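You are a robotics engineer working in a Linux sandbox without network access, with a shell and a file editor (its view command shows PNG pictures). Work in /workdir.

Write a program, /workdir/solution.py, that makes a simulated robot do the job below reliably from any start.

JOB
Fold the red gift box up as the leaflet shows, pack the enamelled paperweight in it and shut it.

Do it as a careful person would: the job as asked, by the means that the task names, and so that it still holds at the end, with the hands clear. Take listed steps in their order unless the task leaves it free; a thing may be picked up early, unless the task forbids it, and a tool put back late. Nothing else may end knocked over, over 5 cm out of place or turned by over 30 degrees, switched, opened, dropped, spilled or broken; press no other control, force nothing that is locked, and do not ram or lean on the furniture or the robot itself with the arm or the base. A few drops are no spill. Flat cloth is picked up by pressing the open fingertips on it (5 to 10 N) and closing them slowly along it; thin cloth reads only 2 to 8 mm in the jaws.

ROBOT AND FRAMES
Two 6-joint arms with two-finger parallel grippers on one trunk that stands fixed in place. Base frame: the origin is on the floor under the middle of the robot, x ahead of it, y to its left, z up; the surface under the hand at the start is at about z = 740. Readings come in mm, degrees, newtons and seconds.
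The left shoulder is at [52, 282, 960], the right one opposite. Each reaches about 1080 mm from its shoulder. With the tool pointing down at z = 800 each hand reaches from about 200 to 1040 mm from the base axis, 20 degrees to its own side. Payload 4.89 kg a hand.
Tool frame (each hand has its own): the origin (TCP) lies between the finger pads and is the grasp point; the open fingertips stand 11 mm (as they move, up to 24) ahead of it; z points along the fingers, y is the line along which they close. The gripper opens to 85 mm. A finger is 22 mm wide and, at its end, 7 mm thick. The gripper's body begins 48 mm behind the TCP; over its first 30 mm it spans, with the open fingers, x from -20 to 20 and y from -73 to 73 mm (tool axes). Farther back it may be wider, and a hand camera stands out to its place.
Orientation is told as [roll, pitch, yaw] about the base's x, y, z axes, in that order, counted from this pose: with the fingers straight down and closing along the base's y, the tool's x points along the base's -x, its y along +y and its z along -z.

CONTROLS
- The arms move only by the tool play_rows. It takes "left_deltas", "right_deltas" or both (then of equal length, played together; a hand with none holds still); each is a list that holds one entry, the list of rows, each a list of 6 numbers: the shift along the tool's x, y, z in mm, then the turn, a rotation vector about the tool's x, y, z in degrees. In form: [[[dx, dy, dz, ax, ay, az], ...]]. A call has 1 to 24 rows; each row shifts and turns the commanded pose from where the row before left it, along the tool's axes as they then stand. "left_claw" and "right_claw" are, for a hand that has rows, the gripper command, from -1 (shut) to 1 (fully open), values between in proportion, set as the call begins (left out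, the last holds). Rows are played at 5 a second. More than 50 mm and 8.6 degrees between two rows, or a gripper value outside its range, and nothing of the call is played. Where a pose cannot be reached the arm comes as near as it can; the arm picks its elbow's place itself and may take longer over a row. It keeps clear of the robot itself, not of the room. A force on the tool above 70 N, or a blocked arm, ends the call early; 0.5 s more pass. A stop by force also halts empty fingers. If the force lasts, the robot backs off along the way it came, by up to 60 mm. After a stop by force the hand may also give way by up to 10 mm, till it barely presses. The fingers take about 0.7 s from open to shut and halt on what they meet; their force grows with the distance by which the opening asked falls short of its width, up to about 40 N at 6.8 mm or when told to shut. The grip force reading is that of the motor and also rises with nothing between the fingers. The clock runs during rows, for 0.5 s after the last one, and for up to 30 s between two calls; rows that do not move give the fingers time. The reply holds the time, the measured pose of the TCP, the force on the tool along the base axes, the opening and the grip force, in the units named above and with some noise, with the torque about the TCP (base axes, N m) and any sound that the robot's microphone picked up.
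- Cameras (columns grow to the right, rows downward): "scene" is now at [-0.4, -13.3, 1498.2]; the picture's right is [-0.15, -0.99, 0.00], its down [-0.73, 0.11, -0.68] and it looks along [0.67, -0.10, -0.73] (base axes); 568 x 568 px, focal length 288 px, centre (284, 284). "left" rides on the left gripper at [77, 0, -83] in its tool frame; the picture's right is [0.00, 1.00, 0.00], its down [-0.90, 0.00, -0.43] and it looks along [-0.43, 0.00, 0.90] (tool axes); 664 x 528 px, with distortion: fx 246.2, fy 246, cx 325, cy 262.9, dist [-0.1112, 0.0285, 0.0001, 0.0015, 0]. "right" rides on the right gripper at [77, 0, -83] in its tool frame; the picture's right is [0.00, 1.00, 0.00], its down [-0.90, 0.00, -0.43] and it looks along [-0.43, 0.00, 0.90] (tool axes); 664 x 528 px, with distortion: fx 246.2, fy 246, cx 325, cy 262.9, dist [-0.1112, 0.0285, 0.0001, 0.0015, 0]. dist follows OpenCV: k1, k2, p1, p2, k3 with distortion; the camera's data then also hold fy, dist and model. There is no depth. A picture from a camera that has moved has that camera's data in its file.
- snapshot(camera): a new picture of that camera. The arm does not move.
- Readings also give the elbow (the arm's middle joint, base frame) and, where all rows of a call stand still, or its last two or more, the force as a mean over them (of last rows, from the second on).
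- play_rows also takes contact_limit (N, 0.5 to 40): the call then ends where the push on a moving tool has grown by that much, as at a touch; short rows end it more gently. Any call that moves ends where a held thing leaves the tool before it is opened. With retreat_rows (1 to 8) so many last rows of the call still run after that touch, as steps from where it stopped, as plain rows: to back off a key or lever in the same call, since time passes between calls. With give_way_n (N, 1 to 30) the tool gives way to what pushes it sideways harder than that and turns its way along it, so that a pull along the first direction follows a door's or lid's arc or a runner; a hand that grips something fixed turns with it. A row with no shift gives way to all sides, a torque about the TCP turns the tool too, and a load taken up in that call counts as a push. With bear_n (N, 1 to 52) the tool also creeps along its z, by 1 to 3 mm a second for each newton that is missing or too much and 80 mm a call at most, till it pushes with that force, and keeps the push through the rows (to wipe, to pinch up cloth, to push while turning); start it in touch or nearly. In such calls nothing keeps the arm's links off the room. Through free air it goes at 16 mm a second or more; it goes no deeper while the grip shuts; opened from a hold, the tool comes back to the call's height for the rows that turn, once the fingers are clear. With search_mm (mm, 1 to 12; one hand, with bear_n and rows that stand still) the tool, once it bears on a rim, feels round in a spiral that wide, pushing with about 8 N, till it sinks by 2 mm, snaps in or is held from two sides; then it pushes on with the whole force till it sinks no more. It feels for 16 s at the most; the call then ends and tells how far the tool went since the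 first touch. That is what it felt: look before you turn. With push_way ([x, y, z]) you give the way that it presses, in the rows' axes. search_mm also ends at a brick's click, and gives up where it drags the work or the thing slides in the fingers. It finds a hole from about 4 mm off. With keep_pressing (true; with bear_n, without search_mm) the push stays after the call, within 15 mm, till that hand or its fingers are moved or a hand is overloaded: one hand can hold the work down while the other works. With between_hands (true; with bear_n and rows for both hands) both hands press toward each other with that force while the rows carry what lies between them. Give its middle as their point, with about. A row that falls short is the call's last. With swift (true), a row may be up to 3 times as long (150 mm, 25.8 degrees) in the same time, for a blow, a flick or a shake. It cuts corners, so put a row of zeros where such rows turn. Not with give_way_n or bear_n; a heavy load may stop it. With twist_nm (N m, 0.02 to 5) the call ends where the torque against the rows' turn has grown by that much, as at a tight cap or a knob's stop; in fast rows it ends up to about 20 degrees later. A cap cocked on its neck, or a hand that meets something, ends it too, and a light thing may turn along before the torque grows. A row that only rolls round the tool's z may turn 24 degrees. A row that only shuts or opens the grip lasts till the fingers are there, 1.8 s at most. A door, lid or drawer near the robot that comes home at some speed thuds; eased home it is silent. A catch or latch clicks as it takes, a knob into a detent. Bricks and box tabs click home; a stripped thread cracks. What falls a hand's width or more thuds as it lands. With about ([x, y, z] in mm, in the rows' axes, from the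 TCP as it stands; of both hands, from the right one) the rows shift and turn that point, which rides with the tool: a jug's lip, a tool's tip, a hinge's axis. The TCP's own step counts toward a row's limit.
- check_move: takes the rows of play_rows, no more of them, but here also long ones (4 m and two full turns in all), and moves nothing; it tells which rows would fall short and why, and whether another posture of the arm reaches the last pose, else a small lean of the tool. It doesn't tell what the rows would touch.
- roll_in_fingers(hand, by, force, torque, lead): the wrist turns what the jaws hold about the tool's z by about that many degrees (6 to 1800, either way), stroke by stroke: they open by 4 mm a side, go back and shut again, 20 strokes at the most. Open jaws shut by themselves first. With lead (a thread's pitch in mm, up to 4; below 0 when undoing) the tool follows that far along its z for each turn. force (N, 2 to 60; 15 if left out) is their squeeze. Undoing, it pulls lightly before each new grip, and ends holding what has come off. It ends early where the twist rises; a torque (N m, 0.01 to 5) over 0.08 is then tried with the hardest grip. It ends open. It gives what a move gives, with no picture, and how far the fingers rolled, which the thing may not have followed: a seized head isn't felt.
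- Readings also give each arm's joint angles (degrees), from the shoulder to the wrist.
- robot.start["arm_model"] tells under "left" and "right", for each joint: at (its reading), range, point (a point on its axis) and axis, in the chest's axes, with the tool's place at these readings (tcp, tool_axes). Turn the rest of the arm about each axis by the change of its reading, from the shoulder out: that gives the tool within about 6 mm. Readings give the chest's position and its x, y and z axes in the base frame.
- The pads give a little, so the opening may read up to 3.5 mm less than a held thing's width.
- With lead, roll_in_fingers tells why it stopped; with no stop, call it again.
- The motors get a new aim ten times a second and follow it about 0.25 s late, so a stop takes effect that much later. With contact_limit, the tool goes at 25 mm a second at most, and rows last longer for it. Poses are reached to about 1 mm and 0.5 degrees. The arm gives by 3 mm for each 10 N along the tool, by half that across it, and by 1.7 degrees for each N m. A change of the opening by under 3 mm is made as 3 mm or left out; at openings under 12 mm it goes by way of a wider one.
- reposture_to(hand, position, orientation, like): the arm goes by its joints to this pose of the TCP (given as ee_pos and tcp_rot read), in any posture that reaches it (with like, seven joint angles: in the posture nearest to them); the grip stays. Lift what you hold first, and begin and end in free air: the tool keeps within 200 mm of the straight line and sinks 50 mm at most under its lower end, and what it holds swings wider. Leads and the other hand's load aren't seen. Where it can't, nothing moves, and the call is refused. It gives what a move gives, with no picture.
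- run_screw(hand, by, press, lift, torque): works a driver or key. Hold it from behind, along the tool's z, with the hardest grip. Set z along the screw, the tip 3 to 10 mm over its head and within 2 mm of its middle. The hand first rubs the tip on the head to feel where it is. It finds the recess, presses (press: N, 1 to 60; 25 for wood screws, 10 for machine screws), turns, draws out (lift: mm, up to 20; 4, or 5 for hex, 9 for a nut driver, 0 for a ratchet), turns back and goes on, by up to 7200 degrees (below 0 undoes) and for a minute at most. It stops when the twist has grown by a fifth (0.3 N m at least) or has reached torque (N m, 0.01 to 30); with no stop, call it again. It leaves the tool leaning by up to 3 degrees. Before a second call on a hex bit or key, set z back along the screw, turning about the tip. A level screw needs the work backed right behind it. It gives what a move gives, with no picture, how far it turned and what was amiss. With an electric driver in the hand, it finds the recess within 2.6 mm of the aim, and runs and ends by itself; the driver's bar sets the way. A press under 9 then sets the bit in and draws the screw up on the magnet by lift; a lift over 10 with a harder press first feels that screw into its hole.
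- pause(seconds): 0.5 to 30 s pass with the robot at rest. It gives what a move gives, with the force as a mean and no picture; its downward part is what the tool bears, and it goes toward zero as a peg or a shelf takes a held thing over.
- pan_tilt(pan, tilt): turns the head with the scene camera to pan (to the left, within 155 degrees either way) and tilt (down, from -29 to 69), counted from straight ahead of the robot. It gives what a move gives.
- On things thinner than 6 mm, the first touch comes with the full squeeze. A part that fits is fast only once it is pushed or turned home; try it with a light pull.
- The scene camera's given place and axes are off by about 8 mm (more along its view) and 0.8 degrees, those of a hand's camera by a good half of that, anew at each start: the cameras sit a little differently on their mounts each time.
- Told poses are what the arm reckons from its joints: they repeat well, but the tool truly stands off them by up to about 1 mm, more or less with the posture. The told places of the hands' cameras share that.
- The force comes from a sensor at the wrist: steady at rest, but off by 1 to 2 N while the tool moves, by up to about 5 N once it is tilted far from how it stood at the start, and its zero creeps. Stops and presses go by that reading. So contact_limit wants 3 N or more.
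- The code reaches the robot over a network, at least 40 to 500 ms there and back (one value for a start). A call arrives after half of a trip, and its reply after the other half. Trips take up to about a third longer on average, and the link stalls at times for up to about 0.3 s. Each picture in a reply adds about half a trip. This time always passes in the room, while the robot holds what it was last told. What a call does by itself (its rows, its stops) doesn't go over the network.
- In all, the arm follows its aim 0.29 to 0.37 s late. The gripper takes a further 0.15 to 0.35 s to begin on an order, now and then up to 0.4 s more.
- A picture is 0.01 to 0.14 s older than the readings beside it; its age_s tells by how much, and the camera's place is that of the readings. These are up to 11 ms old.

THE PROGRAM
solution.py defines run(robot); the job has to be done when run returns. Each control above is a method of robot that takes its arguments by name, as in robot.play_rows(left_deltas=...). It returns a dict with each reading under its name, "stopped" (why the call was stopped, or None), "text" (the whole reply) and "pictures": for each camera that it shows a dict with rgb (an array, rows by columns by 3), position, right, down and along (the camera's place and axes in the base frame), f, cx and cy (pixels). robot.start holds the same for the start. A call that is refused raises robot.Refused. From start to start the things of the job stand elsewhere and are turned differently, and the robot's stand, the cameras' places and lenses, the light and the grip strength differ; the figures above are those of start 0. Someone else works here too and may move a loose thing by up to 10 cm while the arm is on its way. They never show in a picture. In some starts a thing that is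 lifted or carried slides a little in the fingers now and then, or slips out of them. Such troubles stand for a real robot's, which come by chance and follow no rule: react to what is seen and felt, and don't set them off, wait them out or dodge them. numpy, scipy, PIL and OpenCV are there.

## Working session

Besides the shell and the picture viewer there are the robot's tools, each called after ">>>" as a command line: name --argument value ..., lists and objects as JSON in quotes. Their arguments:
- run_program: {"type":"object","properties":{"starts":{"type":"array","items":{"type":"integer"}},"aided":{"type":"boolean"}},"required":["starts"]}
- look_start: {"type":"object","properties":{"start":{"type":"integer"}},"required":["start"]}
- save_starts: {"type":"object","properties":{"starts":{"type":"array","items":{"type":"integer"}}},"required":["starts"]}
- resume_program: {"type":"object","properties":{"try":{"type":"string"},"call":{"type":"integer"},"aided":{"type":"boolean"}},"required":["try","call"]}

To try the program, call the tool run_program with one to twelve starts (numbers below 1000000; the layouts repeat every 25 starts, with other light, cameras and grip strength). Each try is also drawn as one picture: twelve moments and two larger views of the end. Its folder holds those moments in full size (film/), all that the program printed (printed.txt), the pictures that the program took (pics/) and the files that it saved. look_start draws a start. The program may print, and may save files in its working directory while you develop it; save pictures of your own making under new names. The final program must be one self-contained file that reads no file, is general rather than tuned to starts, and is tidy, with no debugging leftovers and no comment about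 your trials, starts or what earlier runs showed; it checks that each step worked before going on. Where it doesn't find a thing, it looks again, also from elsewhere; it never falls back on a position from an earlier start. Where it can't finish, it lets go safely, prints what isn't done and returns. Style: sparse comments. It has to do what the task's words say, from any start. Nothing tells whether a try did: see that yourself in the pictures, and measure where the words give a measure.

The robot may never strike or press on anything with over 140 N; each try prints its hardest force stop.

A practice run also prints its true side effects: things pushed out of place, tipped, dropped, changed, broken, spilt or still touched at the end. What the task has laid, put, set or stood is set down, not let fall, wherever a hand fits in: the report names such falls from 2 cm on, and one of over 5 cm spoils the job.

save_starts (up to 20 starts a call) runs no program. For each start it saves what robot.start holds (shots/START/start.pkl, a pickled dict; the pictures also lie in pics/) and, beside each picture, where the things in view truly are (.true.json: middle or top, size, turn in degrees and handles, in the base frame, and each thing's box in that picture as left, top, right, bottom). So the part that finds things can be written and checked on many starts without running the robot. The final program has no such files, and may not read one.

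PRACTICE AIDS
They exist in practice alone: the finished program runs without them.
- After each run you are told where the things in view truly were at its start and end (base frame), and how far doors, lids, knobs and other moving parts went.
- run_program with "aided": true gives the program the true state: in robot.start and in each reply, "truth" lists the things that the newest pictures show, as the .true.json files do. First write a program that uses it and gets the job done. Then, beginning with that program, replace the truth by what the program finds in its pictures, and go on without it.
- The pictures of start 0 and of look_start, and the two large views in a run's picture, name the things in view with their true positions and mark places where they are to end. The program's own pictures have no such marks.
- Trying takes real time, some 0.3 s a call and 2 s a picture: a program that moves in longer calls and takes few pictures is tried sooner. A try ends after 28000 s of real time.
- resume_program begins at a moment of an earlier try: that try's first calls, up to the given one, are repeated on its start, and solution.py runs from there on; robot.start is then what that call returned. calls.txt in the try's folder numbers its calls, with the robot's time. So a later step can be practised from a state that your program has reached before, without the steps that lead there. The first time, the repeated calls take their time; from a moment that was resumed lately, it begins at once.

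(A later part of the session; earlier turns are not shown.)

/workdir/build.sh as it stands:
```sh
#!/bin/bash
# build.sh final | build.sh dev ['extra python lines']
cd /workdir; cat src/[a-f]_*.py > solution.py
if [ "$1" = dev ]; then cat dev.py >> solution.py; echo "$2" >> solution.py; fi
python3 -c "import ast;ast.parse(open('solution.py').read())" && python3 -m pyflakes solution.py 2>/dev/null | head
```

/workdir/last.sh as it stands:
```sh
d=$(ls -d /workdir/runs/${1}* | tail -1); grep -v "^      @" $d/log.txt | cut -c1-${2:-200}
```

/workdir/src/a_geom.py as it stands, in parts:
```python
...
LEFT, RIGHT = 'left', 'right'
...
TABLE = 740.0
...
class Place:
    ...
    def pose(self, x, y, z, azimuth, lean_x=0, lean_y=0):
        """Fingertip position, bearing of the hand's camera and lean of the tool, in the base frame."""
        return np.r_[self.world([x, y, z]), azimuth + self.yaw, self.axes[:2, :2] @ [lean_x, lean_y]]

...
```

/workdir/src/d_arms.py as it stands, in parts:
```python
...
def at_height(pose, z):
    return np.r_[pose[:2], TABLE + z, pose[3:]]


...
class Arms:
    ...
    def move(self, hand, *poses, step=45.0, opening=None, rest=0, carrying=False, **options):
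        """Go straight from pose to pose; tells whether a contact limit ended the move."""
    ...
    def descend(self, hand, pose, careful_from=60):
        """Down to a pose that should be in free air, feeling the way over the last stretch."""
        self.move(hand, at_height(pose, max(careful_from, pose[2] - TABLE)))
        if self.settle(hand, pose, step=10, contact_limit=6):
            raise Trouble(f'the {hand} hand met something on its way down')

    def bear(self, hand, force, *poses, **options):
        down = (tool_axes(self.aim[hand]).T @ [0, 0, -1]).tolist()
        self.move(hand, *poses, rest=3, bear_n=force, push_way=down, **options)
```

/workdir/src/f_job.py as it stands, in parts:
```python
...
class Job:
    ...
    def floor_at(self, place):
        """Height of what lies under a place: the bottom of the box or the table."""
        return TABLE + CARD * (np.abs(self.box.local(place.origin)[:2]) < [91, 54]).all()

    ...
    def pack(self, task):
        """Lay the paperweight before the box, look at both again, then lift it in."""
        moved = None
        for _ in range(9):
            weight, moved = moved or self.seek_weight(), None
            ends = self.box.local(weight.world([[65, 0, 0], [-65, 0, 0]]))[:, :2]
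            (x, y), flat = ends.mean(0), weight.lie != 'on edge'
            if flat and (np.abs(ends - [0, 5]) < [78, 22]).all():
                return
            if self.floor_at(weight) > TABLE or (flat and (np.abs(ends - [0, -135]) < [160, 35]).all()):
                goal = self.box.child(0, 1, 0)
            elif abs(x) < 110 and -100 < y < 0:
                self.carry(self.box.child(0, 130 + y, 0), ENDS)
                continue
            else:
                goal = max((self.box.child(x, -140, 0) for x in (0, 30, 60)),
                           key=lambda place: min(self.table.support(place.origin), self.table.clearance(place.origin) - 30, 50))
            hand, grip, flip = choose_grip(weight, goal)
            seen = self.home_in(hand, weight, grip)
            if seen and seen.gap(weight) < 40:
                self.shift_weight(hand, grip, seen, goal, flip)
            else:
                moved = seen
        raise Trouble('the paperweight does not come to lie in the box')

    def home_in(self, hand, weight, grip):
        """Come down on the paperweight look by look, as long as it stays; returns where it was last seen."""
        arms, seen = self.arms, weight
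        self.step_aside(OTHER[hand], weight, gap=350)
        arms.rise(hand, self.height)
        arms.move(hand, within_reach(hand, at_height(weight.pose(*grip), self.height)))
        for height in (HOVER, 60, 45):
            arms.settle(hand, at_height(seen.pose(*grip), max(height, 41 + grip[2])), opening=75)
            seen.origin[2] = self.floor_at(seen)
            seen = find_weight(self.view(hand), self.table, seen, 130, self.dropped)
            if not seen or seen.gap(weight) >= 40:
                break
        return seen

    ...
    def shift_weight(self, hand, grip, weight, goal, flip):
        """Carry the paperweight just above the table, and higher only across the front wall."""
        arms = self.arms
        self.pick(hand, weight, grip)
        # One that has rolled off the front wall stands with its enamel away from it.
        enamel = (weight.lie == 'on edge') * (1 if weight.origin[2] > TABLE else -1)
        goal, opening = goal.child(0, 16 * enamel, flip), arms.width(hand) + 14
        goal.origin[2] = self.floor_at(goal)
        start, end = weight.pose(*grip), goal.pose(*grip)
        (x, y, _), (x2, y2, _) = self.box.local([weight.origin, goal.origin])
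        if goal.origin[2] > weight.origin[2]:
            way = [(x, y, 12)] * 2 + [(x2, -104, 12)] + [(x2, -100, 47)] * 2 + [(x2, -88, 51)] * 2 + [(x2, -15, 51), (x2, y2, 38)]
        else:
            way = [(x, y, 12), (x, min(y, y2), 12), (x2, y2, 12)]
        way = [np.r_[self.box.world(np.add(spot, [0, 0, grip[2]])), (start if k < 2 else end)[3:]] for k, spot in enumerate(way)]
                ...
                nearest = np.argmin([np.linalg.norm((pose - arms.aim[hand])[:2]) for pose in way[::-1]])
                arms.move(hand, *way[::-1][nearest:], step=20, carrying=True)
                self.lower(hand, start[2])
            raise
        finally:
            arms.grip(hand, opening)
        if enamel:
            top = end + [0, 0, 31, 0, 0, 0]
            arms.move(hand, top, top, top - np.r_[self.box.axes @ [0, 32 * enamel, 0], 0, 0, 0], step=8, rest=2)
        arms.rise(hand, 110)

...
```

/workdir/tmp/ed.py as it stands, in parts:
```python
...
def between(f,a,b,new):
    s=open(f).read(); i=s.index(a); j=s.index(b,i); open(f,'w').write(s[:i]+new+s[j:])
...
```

```bash
cd /workdir && cat > tmp/e6.py <<'EOF'
import sys; sys.path.insert(0,'tmp'); from ed import *
sub(F,'''            if self.floor_at(weight) > TABLE or (flat''','''            if not flat and self.floor_at(weight) > TABLE and y < -24:
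                self.draw_off_wall(weight)
                continue
            if self.floor_at(weight) > TABLE or (flat''')
sub(F,'''    def home_in(self''','''    def draw_off_wall(self, weight):
        """No finger fits between the front wall and a paperweight on edge against it; a fingertip on top draws it in."""
        arms, above = self.arms, at_height(weight.pose(0, 0, 0, 180), 53)
        arms.move(RIGHT, at_height(above, self.height), opening=0)
        arms.descend(RIGHT, above)
        arms.bear(RIGHT, 4)
        arms.bear(RIGHT, 4, arms.aim[RIGHT] + np.r_[self.box.axes @ [0, 32, 0], 0, 0, 0], step=4)

    def home_in(self''')
EOF
python3 tmp/e6.py; echo "-50 -50 -82 -62 -45" > tmp/drops.txt;  ./build.sh dev "AUTO='/workdir/runs/055_*/state_pack_*.pkl'; PICS_ONLY=False; STOP_AFTER='pack'; exec(open('/workdir/tmp/drop.py').read())"
```

```text
(no output)
```

>>> resume_program --try "055_start0" --call 336 --aided true

```text
start 0: the program ran to its end; ended at 816 s after 137 calls; force stops 0; side effects: enamelled paperweight was let fall 4 cm into its place; picture: runs/066_start0/film.png
truly, at the start (base frame, mm): red gift box middle [761.0, 145.0, 741.0], turned -38.0 degrees; enamelled paperweight middle [756.0, -298.0, 751.0], turned 126.0 degrees; red gift box inside top [762.0, 146.0, 743.0], turned -38.0 degrees; red gift box left side middle [671.0, 214.0, 741.0], turned to 0.0 degrees (shut 90.0, open 0.0); red gift box left back ear middle [719.0, 275.0, 741.0], turned to 0.0 degrees (shut 90.0, open 0.0); red gift box left front ear middle [622.0, 151.0, 741.0], turned to -0.0 degrees (shut 90.0, open 0.0); red gift box left lid wing middle [773.0, 329.0, 741.0], turned to 0.0 degrees (shut 90.0, open 0.0); red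 gift box back wall middle [808.0, 207.0, 741.0], turned to -0.0 degrees (shut 90.0, open 0.0); red gift box front wall middle [713.0, 83.0, 741.0], turned to -0.0 degrees (shut 90.0, open 0.0); red gift box wall top middle [698.0, 63.0, 741.0], turned to -0.0 degrees (shut 90.0, open 0.0); red gift box lid middle [853.0, 265.0, 741.0], turned to -0.0 degrees (shut 90.0, open 0.0); red gift box inner wall middle [683.0, 44.0, 741.0], turned to -0.0 degrees (shut 90.0, open 0.0); red gift box lid flap middle [895.0, 319.0, 741.0], turned to 0.0 degrees (shut 90.0, open 0.0); red gift box right side middle [850.0, 76.0, 741.0], turned to 0.0 degrees (shut 90.0, open 0.0); red gift box right back ear middle [897.0, 137.0, 741.0], turned to 0.0 degrees (shut 90.0, open 0.0); red gift box right front ear middle [801.0, 12.0, 741.0], turned to -0.0 degrees (shut 90.0, open 0.0)
truly, at the end (base frame, mm): red gift box middle [672.0, 53.0, 741.0], turned 2.0 degrees; enamelled paperweight middle [673.0, 49.0, 754.0], turned -178.0 degrees; red gift box inside top [672.0, 54.0, 743.0], turned 2.0 degrees; red gift box wall top middle [674.0, -1.0, 785.0], turned to 81.8 degrees (shut 90.0, open 0.0); red gift box inner wall middle [674.0, 3.0, 764.0], turned to 97.2 degrees (shut 90.0, open 0.0); red gift box front wall middle [674.0, -4.0, 763.0], turned to 89.4 degrees (shut 90.0, open 0.0); red gift box left side middle [581.0, 50.0, 763.0], turned to 89.8 degrees (shut 90.0, open 0.0); red gift box right side middle [764.0, 56.0, 763.0], turned to 88.6 degrees (shut 90.0, open 0.0); red gift box right back ear middle [738.0, 108.0, 763.0], turned to 89.8 degrees (shut 90.0, open 0.0); red gift box left back ear middle [603.0, 103.0, 763.0], turned to 90.4 degrees (shut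 90.0, open 0.0); red gift box lid middle [668.0, 178.0, 807.0], turned to 0.4 degrees (shut 90.0, open 0.0); red gift box lid flap middle [667.0, 212.0, 860.0], turned to 56.0 degrees (shut 90.0, open 0.0); red gift box left lid wing middle [583.0, 166.0, 820.0], turned to 94.8 degrees (shut 90.0, open 0.0); red gift box right lid wing middle [755.0, 172.0, 820.0], turned to 91.3 degrees (shut 90.0, open 0.0); red gift box back wall middle [670.0, 125.0, 756.0], turned to 43.5 degrees (shut 90.0, open 0.0); box leaflet middle [1101.0, 76.0, 873.0], turned -94.0 degrees
truly, parts that move: red gift box left side turns from 90 (shut) to 0 (open) degrees: 0 at the start, 0 to 89.8 on the way, 89.8 at the end; red gift box left back ear turns from 90 (shut) to 0 (open) degrees: 0 at the start, 0 to 90.4 on the way, 90.4 at the end; red gift box left front ear turns from 90 (shut) to 0 (open) degrees: -0 at the start, -0 to 89.5 on the way, 89.5 at the end; red gift box left lid wing turns from 90 (shut) to 0 (open) degrees: 0 at the start, 0 to 94.8 on the way, 94.8 at the end; red gift box back wall turns from 90 (shut) to 0 (open) degrees: -0 at the start, -0 to 43.7 on the way, 43.5 at the end; red gift box front wall turns from 90 (shut) to 0 (open) degrees: -0 at the start, -0 to 89.4 on the way, 89.4 at the end; red gift box wall top turns from 90 (shut) to 0 (open) degrees: -0 at the start, -0 to 81.8 on the way, 81.8 at the end; red gift box lid turns from 90 (shut) to 0 (open) degrees: -0 at the start, -0 to 0.8 on the way, 0.4 at the end
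drop at -50.0 | landed [ -1. -34.  24.] {'size': [130.0, 42.0, 22.0], 'yaw': -177.0, ' | pack: test drop
fw=89 wt=82 iw=97 bw=44 fl=56 s+=89 be+=90 w+=91 s-=90 fe-=90 be-=90 w-=95
```

```bash
cd /workdir && grep -A200 "drop at" runs/066_start0/log.txt | grep -v "^     r" | cut -c1-130 | head -70
```

```text
drop at -50.0
      @49 r [  0.1 -50.3  55.2] F[-0.2 -0.4 -2. ] w42 pw[674.  22. 801.]
      @50 r [ -0.2 -35.8  55.7] F[ 0.1 -0.2  0. ] w62 pw[673.  38. 764.]
      @51 r [ -0.2 -35.8  55.7] F[ 0.1 -0.4 -0.1] w0 
landed [ -1. -34.  24.] {'size': [130.0, 42.0, 22.0], 'yaw': -177.0, 'tilt': 90}
      @52 r [ -0.2 -35.9  55.8] F[ 0.1 -0.1  0. ] w56 
* pack [636.3-707] box[673.  72.]2 est  | true fw=89 wt=82 iw=97 bw=44 fl=56 s+=89 be+=90 w+=91 s-=90 fe-=90 be-=90 w-=95
pack: test drop
      @54 r [  0.7 -36.7 180.4] F[-0.1 -0.3 -0.4] w56 
      @56 r [-259.9 -432.2  291.1] F[ 0.1 -0.1 -0.1] w56 
      @58 l [-232.4  305.9  290.4] F[ 0.9  0.2 -0.3] w85 
      @61 l [-49.4  41.5 210. ] F[ 0.6 -0.3 -0.3] w85 
   survey [673.  72.] 2 err[ 1.2 -0.8]-0.2
      @64 l [-232.3  341.5  200.2] F[ 0.2 -0.5  0. ] w85 
      @66 r [ -1.5 -39.8 178. ] F[-0.4 -0.8  0.4] w75 
   weight right on edge 90 [675.  38.] (array([ 1.9, -0.1]), -1)
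      @68 r [  1.6 -35.5 179.6] F[ 0.   0.  -0.2] w0 
      @70 r [  1.7 -35.1  60.2] F[-0.1  0.2  0.4] w0 
      @71 r [  1.9 -35.2  53.2] F[-0.2  0.   0.2] w0 
      @72 r [  2.1 -35.   48.1] F[-0.3  0.2  0.4] w0 
      @73 r [ 1.4 -3.  36.9] F[-0.2  0.   0.3] w0 pw[674.  36. 764.]
      @75 r [  1.6  -3.  180.1] F[-0.2  0.1 -0.5] w0 
      @76 r [  0.4 -40.2 180.2] F[-0.2  0.1  1. ] w76 
   weight right on edge 90 [675.  37.] (array([0.7, 0.8]), 2)
      @78 r [  0.5 -35.2 180. ] F[-0.4  0.4  0.1] w0 
      @80 r [  0.7 -36.3  59. ] F[-0.1  0.1  0.8] w0 
      @81 r [  0.9 -36.3  52.8] F[-0.2  0.2  0.5] w0 
      @82 r [  0.9 -36.2  48. ] F[-0.1 -0.4  0.3] w0 
      @83 r [ 0.1 -3.5 37.3] F[-0.4 -0.2  0. ] w0 pw[674.  33. 764.]
      @85 r [  0.7  -3.9 179.5] F[-0.3  0.3 -0.2] w0 
      @86 r [  0.1 -39.7 179.7] F[0.  0.2 0.1] w76 
   weight right on edge 90 [675.  34.] (array([1. , 0.7]), 2)
      @88 r [  1.9 -35.  180.1] F[0.  0.1 0.1] w0 
      @90 r [  1.3 -35.   60.3] F[-0.2 -0.2  0.3] w0 
      @91 r [  1.4 -34.8  53.4] F[-0.3  0.1  0.3] w0 
      @92 r [  1.5 -34.9  48.4] F[-0.2 -0.1  0. ] w0 
      @93 r [ 0.8 -2.8 36.2] F[ 0.2 -0.   0.2] w0 pw[674.  29. 764.]
      @95 r [  1.4  -2.9 180.5] F[-0.5  0.5  0.4] w0 
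      @96 r [ -0.5 -39.6 179.9] F[-0.2  0.4  0.2] w75 
   weight right on edge 90 [675.  30.] (array([1.2, 1.1]), 2)
      @98 r [  1.3 -35.9 179.9] F[-0.3  0.  -0.1] w0 
      @100 r [  1.6 -35.9  60.4] F[0.  0.2 0.9] w0 
      @101 r [  1.9 -35.9  53.1] F[-0.3  0.   0.3] w0 
      @102 r [  1.6 -35.8  48.7] F[-0.3  0.1  0.6] w0 
      @103 r [ 1.  -3.7 36.9] F[-0.3 -0.4  0.4] w0 pw[674.  25. 764.]
      @105 r [  1.2  -3.9 180.2] F[-0.2  0.2  0. ] w0 
      @106 r [  0.1 -39.8 179.6] F[-0.6  0.2  0.2] w75 
   weight right on edge 90 [675.  26.] (array([1.4, 0.6]), 2)
      @108 r [  1.  -34.7 180.4] F[-0.4 -0.2  0. ] w0 
      @110 r [  1.  -35.3  59.6] F[-0.1  0.3  0.1] w0 
      @111 r [  1.5 -35.4  53.9] F[-0.  -0.2  0.2] w0 
      @112 r [  1.3 -35.4  48.2] F[ 0.1 -0.   0.6] w0 
      @113 r [ 1.1 -3.2 37.2] F[-0.4 -0.2  0.8] w0 pw[674.  21. 764.]
      @115 r [  0.8  -3.2 180.6] F[-0.3  0.1  0. ] w0 
      @116 r [ -0.2 -39.1 179.6] F[-0.2  0.3  0. ] w76 
   weight right on edge 90 [675.  22.] (array([1.4, 0.8]), 2)
      @118 r [  0.7 -34.8 180.1] F[-0.1  0.4  0.2] w0 
      @120 r [  0.4 -35.5  60. ] F[-0.1  0.3  0.1] w0 
      @121 r [  0.5 -35.5  53.9] F[-0.4  0.1  0.6] w0 
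      @122 r [  0.3 -35.8  48.6] F[-0.3 -0.1  0.5] w0 
      @123 r [ 0.1 -3.5 37.6] F[0.  0.1 0.1] w0 pw[674.  16. 764.]
      @125 r [ -0.   -3.3 180.5] F[ 0.2  0.1 -0.2] w0 
      @126 r [  0.3 -39.3 180. ] F[-0.3  0.3  0.3] w75 
   weight right on edge 90 [675.  18.] (array([1.4, 1.9]), 2)
      @128 r [  1.2 -34.9 180. ] F[-0.6  0.1  0.2] w0 
      @130 r [  0.9 -35.1  59.7] F[-0.4 -0.3  0.4] w0 
      @131 r [  0.9 -35.1  52.4] F[0.  0.2 0.1] w0 
      @132 r [  0.6 -35.1  47.9] F[-0.1 -0.4  0.6] w0 
      @133 r [ 0.6 -2.  41.2] F[-0.1  1.6  4.3] w0 pw[674.  32. 765.]
      @135 r [  0.7  -3.4 178.1] F[ 0.2 -0.2  0.1] w0 pw[673.  49. 754.]
```

```bash
cd /workdir && cat > tmp/e7.py <<'EOF'
import sys; sys.path.insert(0,'tmp'); from ed import *
between(F,"        arms, above = self.arms, at_height(weight.pose(0, 0, 0, 180), 53)","    def home_in(self",'''        arms, above = self.arms, at_height(weight.pose(0, 0, 0, 180), 50)
        arms.move(RIGHT, at_height(above, self.height), opening=0)
        arms.descend(RIGHT, above)
        arms.move(RIGHT, at_height(above, 43), step=2, rest=1)
        arms.move(RIGHT, at_height(above, 44) + np.r_[self.box.axes @ [0, 32, 0], 0, 0, 0], step=4, contact_limit=20)

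''')
EOF
python3 tmp/e7.py; ./build.sh dev "AUTO='/workdir/runs/055_*/state_pack_*.pkl'; PICS_ONLY=False; STOP_AFTER='pack'; exec(open('/workdir/tmp/drop.py').read())"
```

```text
(no output)
```

>>> resume_program --try "055_start0" --call 336 --aided true

```text
start 0: the program ran to its end; ended at 742 s after 76 calls; force stops 0; side effects: enamelled paperweight was let fall 4 cm into its place; picture: runs/067_start0/film.png
truly, at the start (base frame, mm): red gift box middle [761.0, 145.0, 741.0], turned -38.0 degrees; enamelled paperweight middle [756.0, -298.0, 751.0], turned 126.0 degrees; red gift box inside top [762.0, 146.0, 743.0], turned -38.0 degrees; red gift box left side middle [671.0, 214.0, 741.0], turned to 0.0 degrees (shut 90.0, open 0.0); red gift box left back ear middle [719.0, 275.0, 741.0], turned to 0.0 degrees (shut 90.0, open 0.0); red gift box left front ear middle [622.0, 151.0, 741.0], turned to -0.0 degrees (shut 90.0, open 0.0); red gift box left lid wing middle [773.0, 329.0, 741.0], turned to 0.0 degrees (shut 90.0, open 0.0); red gift box back wall middle [808.0, 207.0, 741.0], turned to -0.0 degrees (shut 90.0, open 0.0); red gift box front wall middle [713.0, 83.0, 741.0], turned to -0.0 degrees (shut 90.0, open 0.0); red gift box wall top middle [698.0, 63.0, 741.0], turned to -0.0 degrees (shut 90.0, open 0.0); red gift box lid middle [853.0, 265.0, 741.0], turned to -0.0 degrees (shut 90.0, open 0.0); red gift box inner wall middle [683.0, 44.0, 741.0], turned to -0.0 degrees (shut 90.0, open 0.0); red gift box lid flap middle [895.0, 319.0, 741.0], turned to 0.0 degrees (shut 90.0, open 0.0); red gift box right side middle [850.0, 76.0, 741.0], turned to 0.0 degrees (shut 90.0, open 0.0); red gift box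 right back ear middle [897.0, 137.0, 741.0], turned to 0.0 degrees (shut 90.0, open 0.0); red gift box right front ear middle [801.0, 12.0, 741.0], turned to -0.0 degrees (shut 90.0, open 0.0)
truly, at the end (base frame, mm): red gift box middle [672.0, 73.0, 741.0], turned 2.0 degrees; enamelled paperweight middle [671.0, 73.0, 754.0], turned -178.0 degrees; red gift box inside top [672.0, 75.0, 743.0], turned 2.0 degrees; red gift box wall top middle [673.0, 20.0, 785.0], turned to 81.7 degrees (shut 90.0, open 0.0); red gift box inner wall middle [673.0, 23.0, 764.0], turned to 97.2 degrees (shut 90.0, open 0.0); red gift box front wall middle [674.0, 16.0, 763.0], turned to 89.4 degrees (shut 90.0, open 0.0); red gift box right side middle [764.0, 76.0, 763.0], turned to 88.6 degrees (shut 90.0, open 0.0); red gift box left side middle [580.0, 70.0, 763.0], turned to 89.8 degrees (shut 90.0, open 0.0); red gift box right back ear middle [738.0, 128.0, 763.0], turned to 89.8 degrees (shut 90.0, open 0.0); red gift box lid middle [668.0, 198.0, 807.0], turned to 0.5 degrees (shut 90.0, open 0.0); red gift box left back ear middle [603.0, 124.0, 763.0], turned to 90.4 degrees (shut 90.0, open 0.0); red gift box lid flap middle [667.0, 232.0, 860.0], turned to 56.0 degrees (shut 90.0, open 0.0); red gift box right lid wing middle [755.0, 191.0, 820.0], turned to 91.3 degrees (shut 90.0, open 0.0); red gift box left lid wing middle [583.0, 186.0, 820.0], turned to 94.8 degrees (shut 90.0, open 0.0); red gift box back wall middle [670.0, 145.0, 756.0], turned to 43.6 degrees (shut 90.0, open 0.0); box leaflet middle [1101.0, 76.0, 873.0], turned -94.0 degrees
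truly, parts that move: red gift box left side turns from 90 (shut) to 0 (open) degrees: 0 at the start, 0 to 89.8 on the way, 89.8 at the end; red gift box left back ear turns from 90 (shut) to 0 (open) degrees: 0 at the start, 0 to 90.4 on the way, 90.4 at the end; red gift box left front ear turns from 90 (shut) to 0 (open) degrees: -0 at the start, -0 to 89.5 on the way, 89.5 at the end; red gift box left lid wing turns from 90 (shut) to 0 (open) degrees: 0 at the start, 0 to 94.8 on the way, 94.8 at the end; red gift box back wall turns from 90 (shut) to 0 (open) degrees: -0 at the start, -0 to 43.7 on the way, 43.6 at the end; red gift box front wall turns from 90 (shut) to 0 (open) degrees: -0 at the start, -0 to 89.4 on the way, 89.4 at the end; red gift box wall top turns from 90 (shut) to 0 (open) degrees: -0 at the start, -0 to 81.7 on the way, 81.7 at the end; red gift box lid turns from 90 (shut) to 0 (open) degrees: -0 at the start, -0 to 0.8 on the way, 0.5 at the end
drop at -50.0 | landed [ -2. -31.  24.] {'size': [130.0, 42.0, 22.0], 'yaw': -178.0, ' | pack: test drop
fw=89 wt=82 iw=97 bw=44 fl=56 s+=89 be+=90 w+=91 s-=90 fe-=90 be-=90 w-=95
```

```bash
cd /workdir && grep -A200 "drop at" runs/067_start0/log.txt | grep -v "^     r" | cut -c1-130 | sed -n '14,50p'
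```

```text
      @63 l [-234.   340.9  201.1] F[-0.  -0.2  0.2] w85 
      @65 r [ -0.4 -39.8 178.7] F[-0.1  0.2  0.1] w76 
   weight right on edge 90 [674.  41.] (array([1.6, 0.1]), 3)
      @67 r [  0.4 -31.8 180.2] F[ 0.3 -0.  -0.2] w0 
      @69 r [  0.7 -31.8  59.9] F[-0.5  0.3  0.3] w0 
      @70 r [  0.5 -31.6  50.6] F[-0.3 -0.4  0.6] w0 
      @71 r [  0.6 -31.6  44.6] F[-1.2 -0.6  4.8] w0 
      @72 r [ 0.   0.7 43.1] F[-0.1  0.1  0.7] w0 pw[672.  58. 764.]
      @74 r [  0.3   0.3 179.8] F[-0.3  0.3 -0.3] w0 pw[671.  73. 754.]
      @75 r [  0.4 -40.  179.7] F[0.1 0.4 0.4] w75 
   weight right upside down 180 [672.  73.] (array([1. , 0.1]), 0)
* pack [720.6-742] box[672.  73.]2 est  | true fw=89 wt=82 iw=97 bw=44 fl=56 s+=89 be+=90 w+=91 s-=90 fe-=90 be-=90 w-=95
```

>>> resume_program --try "055_start8" --call 353 --aided true

```text
start 8: the program ran to its end; ended at 901 s after 176 calls; force stops 0; side effects: none; picture: runs/068_start8/film.png
truly, at the start (base frame, mm): red gift box middle [830.0, 138.0, 741.0], turned -15.0 degrees; enamelled paperweight middle [792.0, -258.0, 751.0], turned 105.0 degrees; red gift box inside top [831.0, 140.0, 743.0], turned -15.0 degrees; red gift box left back ear middle [741.0, 242.0, 741.0], turned to 0.0 degrees (shut 90.0, open 0.0); red gift box left side middle [721.0, 168.0, 741.0], turned to 0.0 degrees (shut 90.0, open 0.0); red gift box left lid wing middle [771.0, 313.0, 741.0], turned to 0.0 degrees (shut 90.0, open 0.0); red gift box left front ear middle [700.0, 90.0, 741.0], turned to -0.0 degrees (shut 90.0, open 0.0); red gift box back wall middle [850.0, 214.0, 741.0], turned to -0.0 degrees (shut 90.0, open 0.0); red gift box lid middle [869.0, 285.0, 741.0], turned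 to -0.0 degrees (shut 90.0, open 0.0); red gift box front wall middle [810.0, 63.0, 741.0], turned to -0.0 degrees (shut 90.0, open 0.0); red gift box lid flap middle [887.0, 351.0, 741.0], turned to 0.0 degrees (shut 90.0, open 0.0); red gift box wall top middle [804.0, 39.0, 741.0], turned to -0.0 degrees (shut 90.0, open 0.0)
truly, at the end (base frame, mm): red gift box middle [703.0, 94.0, 741.0], turned -2.0 degrees; enamelled paperweight middle [704.0, 94.0, 754.0], turned 178.0 degrees; red gift box inside top [703.0, 95.0, 743.0], turned -2.0 degrees; red gift box wall top middle [701.0, 40.0, 785.0], turned to 84.7 degrees (shut 90.0, open 0.0); red gift box inner wall middle [701.0, 44.0, 764.0], turned to 94.3 degrees (shut 90.0, open 0.0); red gift box front wall middle [701.0, 37.0, 763.0], turned to 89.3 degrees (shut 90.0, open 0.0); red gift box right side middle [795.0, 90.0, 763.0], turned to 89.0 degrees (shut 90.0, open 0.0); red gift box left side middle [612.0, 97.0, 763.0], turned to 89.9 degrees (shut 90.0, open 0.0); red gift box right back ear middle [773.0, 144.0, 763.0], turned to 90.3 degrees (shut 90.0, open 0.0); red gift box left back ear middle [638.0, 149.0, 763.0], turned to 91.5 degrees (shut 90.0, open 0.0); red gift box back wall middle [706.0, 167.0, 755.0], turned to 39.3 degrees (shut 90.0, open 0.0); red gift box lid middle [708.0, 223.0, 802.0], turned to 0.3 degrees (shut 90.0, open 0.0); red gift box right lid wing middle [795.0, 212.0, 815.0], turned to 90.7 degrees (shut 90.0, open 0.0); red gift box left lid wing middle [621.0, 219.0, 815.0], turned to 91.5 degrees (shut 90.0, open 0.0); red gift box lid flap middle [710.0, 261.0, 851.0], turned to 56.5 degrees (shut 90.0, open 0.0)
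truly, parts that move: red gift box left back ear turns from 90 (shut) to 0 (open) degrees: 0 at the start, 0 to 91.5 on the way, 91.5 at the end; red gift box left side turns from 90 (shut) to 0 (open) degrees: 0 at the start, 0 to 89.9 on the way, 89.9 at the end; red gift box left lid wing turns from 90 (shut) to 0 (open) degrees: 0 at the start, 0 to 91.5 on the way, 91.5 at the end; red gift box left front ear turns from 90 (shut) to 0 (open) degrees: -0 at the start, -0 to 89.5 on the way, 89.5 at the end; red gift box back wall turns from 90 (shut) to 0 (open) degrees: -0 at the start, -0 to 39.3 on the way, 39.3 at the end; red gift box lid turns from 90 (shut) to 0 (open) degrees: -0 at the start, -0 to 0.9 on the way, 0.3 at the end; red gift box front wall turns from 90 (shut) to 0 (open) degrees: -0 at the start, -0 to 89.3 on the way, 89.3 at the end; red gift box lid flap turns from 90 (shut) to 0 (open) degrees: 0 at the start, 0 to 56.5 on the way, 56.5 at the end
drop at -82.0 | landed [  3. -77.  21.] {'size': [130.0, 42.0, 22.0], 'yaw': -179.0, ' | pack: test drop
fw=89 wt=85 iw=94 bw=39 fl=56 s+=89 be+=90 w+=91 s-=90 fe-=90 be-=92 w-=92
```

>>> resume_program --try "055_start8" --call 353 --aided true

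```text
start 8: the program ran to its end; ended at 769 s after 87 calls; force stops 0; side effects: none; picture: runs/069_start8/film.png
truly, at the start (base frame, mm): red gift box middle [830.0, 138.0, 741.0], turned -15.0 degrees; enamelled paperweight middle [792.0, -258.0, 751.0], turned 105.0 degrees; red gift box inside top [831.0, 140.0, 743.0], turned -15.0 degrees; red gift box left back ear middle [741.0, 242.0, 741.0], turned to 0.0 degrees (shut 90.0, open 0.0); red gift box left side middle [721.0, 168.0, 741.0], turned to 0.0 degrees (shut 90.0, open 0.0); red gift box left lid wing middle [771.0, 313.0, 741.0], turned to 0.0 degrees (shut 90.0, open 0.0); red gift box left front ear middle [700.0, 90.0, 741.0], turned to -0.0 degrees (shut 90.0, open 0.0); red gift box back wall middle [850.0, 214.0, 741.0], turned to -0.0 degrees (shut 90.0, open 0.0); red gift box lid middle [869.0, 285.0, 741.0], turned to -0.0 degrees (shut 90.0, open 0.0); red gift box front wall middle [810.0, 63.0, 741.0], turned to -0.0 degrees (shut 90.0, open 0.0); red gift box lid flap middle [887.0, 351.0, 741.0], turned to 0.0 degrees (shut 90.0, open 0.0); red gift box wall top middle [804.0, 39.0, 741.0], turned to -0.0 degrees (shut 90.0, open 0.0)
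truly, at the end (base frame, mm): red gift box middle [699.0, 41.0, 741.0], turned -3.0 degrees; enamelled paperweight middle [700.0, 42.0, 754.0], turned 177.0 degrees; red gift box inside top [699.0, 43.0, 743.0], turned -3.0 degrees; red gift box wall top middle [696.0, -12.0, 785.0], turned to 84.7 degrees (shut 90.0, open 0.0); red gift box inner wall middle [696.0, -8.0, 764.0], turned to 94.3 degrees (shut 90.0, open 0.0); red gift box front wall middle [696.0, -15.0, 763.0], turned to 89.3 degrees (shut 90.0, open 0.0); red gift box right side middle [790.0, 37.0, 763.0], turned to 89.0 degrees (shut 90.0, open 0.0); red gift box left side middle [607.0, 46.0, 763.0], turned to 89.9 degrees (shut 90.0, open 0.0); red gift box right back ear middle [769.0, 91.0, 763.0], turned to 90.3 degrees (shut 90.0, open 0.0); red gift box left back ear middle [634.0, 97.0, 763.0], turned to 91.5 degrees (shut 90.0, open 0.0); red gift box back wall middle [702.0, 115.0, 755.0], turned to 39.1 degrees (shut 90.0, open 0.0); red gift box lid middle [705.0, 171.0, 801.0], turned to 0.5 degrees (shut 90.0, open 0.0); red gift box right lid wing middle [791.0, 159.0, 815.0], turned to 90.7 degrees (shut 90.0, open 0.0); red gift box left lid wing middle [618.0, 167.0, 815.0], turned to 91.5 degrees (shut 90.0, open 0.0); red gift box lid flap middle [706.0, 209.0, 851.0], turned to 56.5 degrees (shut 90.0, open 0.0)
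truly, parts that move: red gift box left back ear turns from 90 (shut) to 0 (open) degrees: 0 at the start, 0 to 91.5 on the way, 91.5 at the end; red gift box left side turns from 90 (shut) to 0 (open) degrees: 0 at the start, 0 to 89.9 on the way, 89.9 at the end; red gift box left lid wing turns from 90 (shut) to 0 (open) degrees: 0 at the start, 0 to 91.5 on the way, 91.5 at the end; red gift box left front ear turns from 90 (shut) to 0 (open) degrees: -0 at the start, -0 to 89.5 on the way, 89.5 at the end; red gift box back wall turns from 90 (shut) to 0 (open) degrees: -0 at the start, -0 to 39.1 on the way, 39.1 at the end; red gift box lid turns from 90 (shut) to 0 (open) degrees: -0 at the start, -0 to 0.9 on the way, 0.5 at the end; red gift box front wall turns from 90 (shut) to 0 (open) degrees: -0 at the start, -0 to 89.3 on the way, 89.3 at the end; red gift box lid flap turns from 90 (shut) to 0 (open) degrees: 0 at the start, 0 to 56.5 on the way, 56.5 at the end
drop at -62.0 | landed [  -1. -141.   11.] {'size': [130.0, 42.0, 22.0], 'yaw': 173.0, | pack: test drop
fw=89 wt=85 iw=94 bw=39 fl=56 s+=89 be+=90 w+=91 s-=90 fe-=90 be-=92 w-=92
```

```bash
cd /workdir && for r in 068 069; do ./last.sh $r 130 | sed 's/| true.*//' | grep -A100 "drop at"; done; ./build.sh dev ""
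```

```text
drop at -82.0
landed [  3. -77.  21.] {'size': [130.0, 42.0, 22.0], 'yaw': -179.0, 'tilt': 90}
* pack [654.0-722] box[700.  37.]-3 est  
     r4:130/0.94 d2 err[1.9 0.2]0.1 bw+3 l-4 ; r35:129/0.93 d1 err[ 2.1 -0.1]0.2 bw+3 l-4
pack: test drop
   survey [700.  40.] -3 err[1.4 0.1]-0.8
   weight right on edge 90 [700. -37.] (array([-0.5,  3.2]), -2)
   carry [701.  40.]-2 -> [703.   93.2]-2       @66 l [-287.7  416.1  199.6] F[0.9 0.1 0.4] w85 
got [705.  93.]-3
   weight right on edge 90 [699. -32.] (array([-1.1,  7.6]), -2)
   weight right on edge 90 [700. -37.] (array([-0.2,  2.6]), -1)
   weight right on edge 90 [700. -37.] (array([-0.2,  2.6]), -1)
   weight right on edge 90 [700. -37.] (array([-0.2,  2.6]), 0)
   weight right on edge 90 [698. -35.] (array([-1.5,  7.8]), -2)
   weight right on edge 90 [700. -40.] (array([0.1, 2.6]), -1)
   weight right on edge 90 [700. -40.] (array([0.1, 2.6]), -1)
   weight right on edge 90 [699. -40.] (array([-0.9,  2.6]), -1)
   weight right on edge 90 [700. -44.] (array([-1.4,  7.4]), 0)
   weight right on edge 90 [700. -50.] (array([-0.7,  1.3]), -1)
   weight right on edge 90 [700. -49.] (array([-0.6,  2.3]), -1)
   weight right on edge 90 [700. -49.] (array([-0.6,  2.3]), -1)
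   weight right on edge 90 [697. -43.] (array([-1.9,  8.9]), 0)
   weight right on edge 90 [699. -50.] (array([-0.2,  1.9]), 0)
   weight right on edge 90 [699. -49.] (array([-0.1,  2.9]), -1)
   weight right on edge 90 [699. -49.] (array([-0.1,  2.9]), -1)
   weight right upright 0 [701. -37.] (array([1.7, 0.7]), -1)
   weight right upright 0 [701. -37.] (array([1.7, 0.7]), 0)
   weight right upright 0 [700. -36.] (array([0.8, 1.8]), 0)
   weight right upright 0 [700. -36.] (array([0.8, 1.8]), 0)
   weight right upright 0 [707.  96.] (array([2.7, 2.5]), 0)
* pack [732.2-900] box[705.  94.]-2 est  
     r65:122/0.95 d1 err[1.7 0.1]-0.2 bw+3 l-4 ; r68:88/0.88 d1 err[ 2.5 -0.4]-0.2 bw+2 l-2 ; r77:118/0.94 d3 err[ 2.3 -0.8]-0.4 b
drop at -62.0
landed [  -1. -141.   11.] {'size': [130.0, 42.0, 22.0], 'yaw': 173.0, 'tilt': 180}
* pack [654.0-722] box[700.  37.]-3 est  
     r4:130/0.96 d2 err[1.9 0.2]0.1 bw+3 l-4 ; r35:130/0.95 d0 err[1.7 0.2]0.1 bw+3 l-4
pack: test drop
   survey [700.  40.] -3 err[ 1.7 -1.2]-0.3
   weight right upside down 180 [ 691. -101.] (array([-0.8,  2.4]), 0)
   weight right upside down 180 [ 692. -102.] (array([0.1, 1.3]), -1)
   weight right upside down 180 [ 692. -102.] (array([0.1, 1.3]), 0)
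   weight right upside down 180 [ 692. -102.] (array([0.1, 1.3]), 0)
   weight right upside down 180 [702.  43.] (array([2.5, 1.4]), -2)
* pack [732.5-769] box[700.  42.]-3 est  
     r65:128/0.95 d2 err[ 1.8 -0.2]0.1 bw+2 l-3 ; r87:131/0.94 d0 err[1.7 0.2]0.1 bw+3 l-4
```

```bash
cd /workdir && grep -A300 "^got" runs/068_start8/log.txt | grep "@" | grep " r " | grep -v "w7[56]\|w44" | cut -c1-110 | head -40
```

```text
      @91 r [  -0.  -131.     3.8] F[-0.9 -0.4  0.9] w22 
      @92 r [   0.1 -156.3   16. ] F[ 0.7 -0.2 -2.2] w22 pw[699. -63. 773.]
      @93 r [   0.2 -156.2    4. ] F[-0.7  0.1 -1.7] w22 pw[699. -63. 761.]
      @94 r [   0.1 -156.2    4.1] F[-0.6  0.5 -0.1] w36 
      @95 r [  -0.5 -124.4   35.2] F[ 0.  -0.8 -0.3] w36 pw[700. -40. 762.]
      @96 r [  -0.4 -124.7  110.1] F[ 0.2  0.1 -0.3] w36 pw[700. -43. 761.]
      @97 r [  -0.4 -124.7  180. ] F[-0.6 -0.1  0.3] w36 
      @110 r [  -0.6 -134.1    4.3] F[-0.2 -0.7  0.1] w22 
      @111 r [   0.8 -156.4   15.9] F[-0.6  1.  -1.9] w22 pw[701. -63. 772.]
      @112 r [   0.6 -156.1    4.5] F[-0.3  0.3 -1.7] w22 pw[701. -63. 761.]
      @113 r [   0.6 -156.     4.6] F[-0.2  0.2  0.4] w36 
      @114 r [   0.1 -124.1   34.4] F[-0.6  0.5  0.6] w36 pw[701. -42. 764.]
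      @115 r [   0.1 -124.4  109.7] F[-0.1 -0.3  0. ] w36 pw[701. -51. 761.]
      @116 r [  -0.4 -124.4  180.6] F[ 0.3  0.4 -0.9] w36 
      @129 r [   2.  -142.1    3.6] F[-1.1 -0.5  0. ] w22 
      @130 r [  -0.2 -155.8   16.1] F[-0.7 -0.9 -1.8] w22 pw[698. -63. 774.]
      @131 r [  -0.5 -155.6    3.7] F[-0.4  0.5 -1.7] w22 pw[698. -63. 761.]
      @132 r [  -0.5 -155.6    3.9] F[-0.1  0.5  0.3] w36 
      @133 r [   0.1 -124.4   34.1] F[-0.9 -0.4  0.2] w36 pw[699. -43. 764.]
      @134 r [   0.8 -124.4  109.9] F[-0.   0.1  0. ] w36 pw[699. -52. 761.]
      @135 r [   0.6 -124.4  179.6] F[ 0.4 -0.3 -0.5] w36 
      @148 r [  -0.1 -142.4    3.8] F[-0.2  0.6  0.6] w22 
      @149 r [  -0.1 -156.2   16.3] F[-0.2  0.6 -2.8] w22 pw[698. -63. 773.]
      @150 r [  -0.6 -156.2    3.7] F[ 0.2 -0.1 -2.1] w22 pw[698. -63. 761.]
      @151 r [  -0.6 -156.2    3.9] F[-0.3 -0.  -0.1] w36 
      @152 r [   0.2 -124.1   34.3] F[ 0.  -0.4 -0.9] w36 pw[699. -38. 751.]
      @153 r [   0.6 -123.5  110.1] F[-0.2 -0.  -0.8] w36 
      @154 r [   0.6 -123.5  179.5] F[-0.3 -0.  -0.7] w36 
      @164 r [   0.6 -130.8   47.7] F[-0.2 -0.1 -0.2] w64 
      @165 r [   0.6 -130.8   47.8] F[-0.2 -0.  -0.3] w64 
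      @166 r [  -0.1 -130.5    4.1] F[-0.4  0.5  0.1] w64 
      @167 r [   0.1 -130.7    4.2] F[-0.4  0.2  1.2] w42 
      @169 r [-0.1  1.5 42.4] F[ 0.  -0.3 -1.7] w42 pw[704.  94. 789.]
      @170 r [0.4 1.4 7.1] F[ 0.2  0.1 -0.8] w42 pw[705.  94. 754.]
      @171 r [0.4 1.4 7.1] F[-0.3  0.1 -0.6] w57 
      @173 r [  0.    1.4 110.1] F[-0.6 -0.  -0.7] w57 
      @174 r [ -0.2   1.3 180. ] F[ 0.4 -0.5 -0.5] w57 
```

```bash
cd /workdir && sed -i 's/goal.child(0, 16 \* enamel, flip)/goal.child(0, 22 * enamel, flip)/; s/\[0, 32 \* enamel, 0\]/[0, 42 * enamel, 0]/' src/f_job.py && grep -n "enamel" src/f_job.py && ./build.sh dev ""
```

```text
597:        # One that has rolled off the front wall stands with its enamel away from it.
598:        enamel = (weight.lie == 'on edge') * (1 if weight.origin[2] > TABLE else -1)
599:        goal, opening = goal.child(0, 22 * enamel, flip), arms.width(hand) + 14
620:        if enamel:
622:            arms.move(hand, top, top, top - np.r_[self.box.axes @ [0, 42 * enamel, 0], 0, 0, 0], step=8, rest=2)
```

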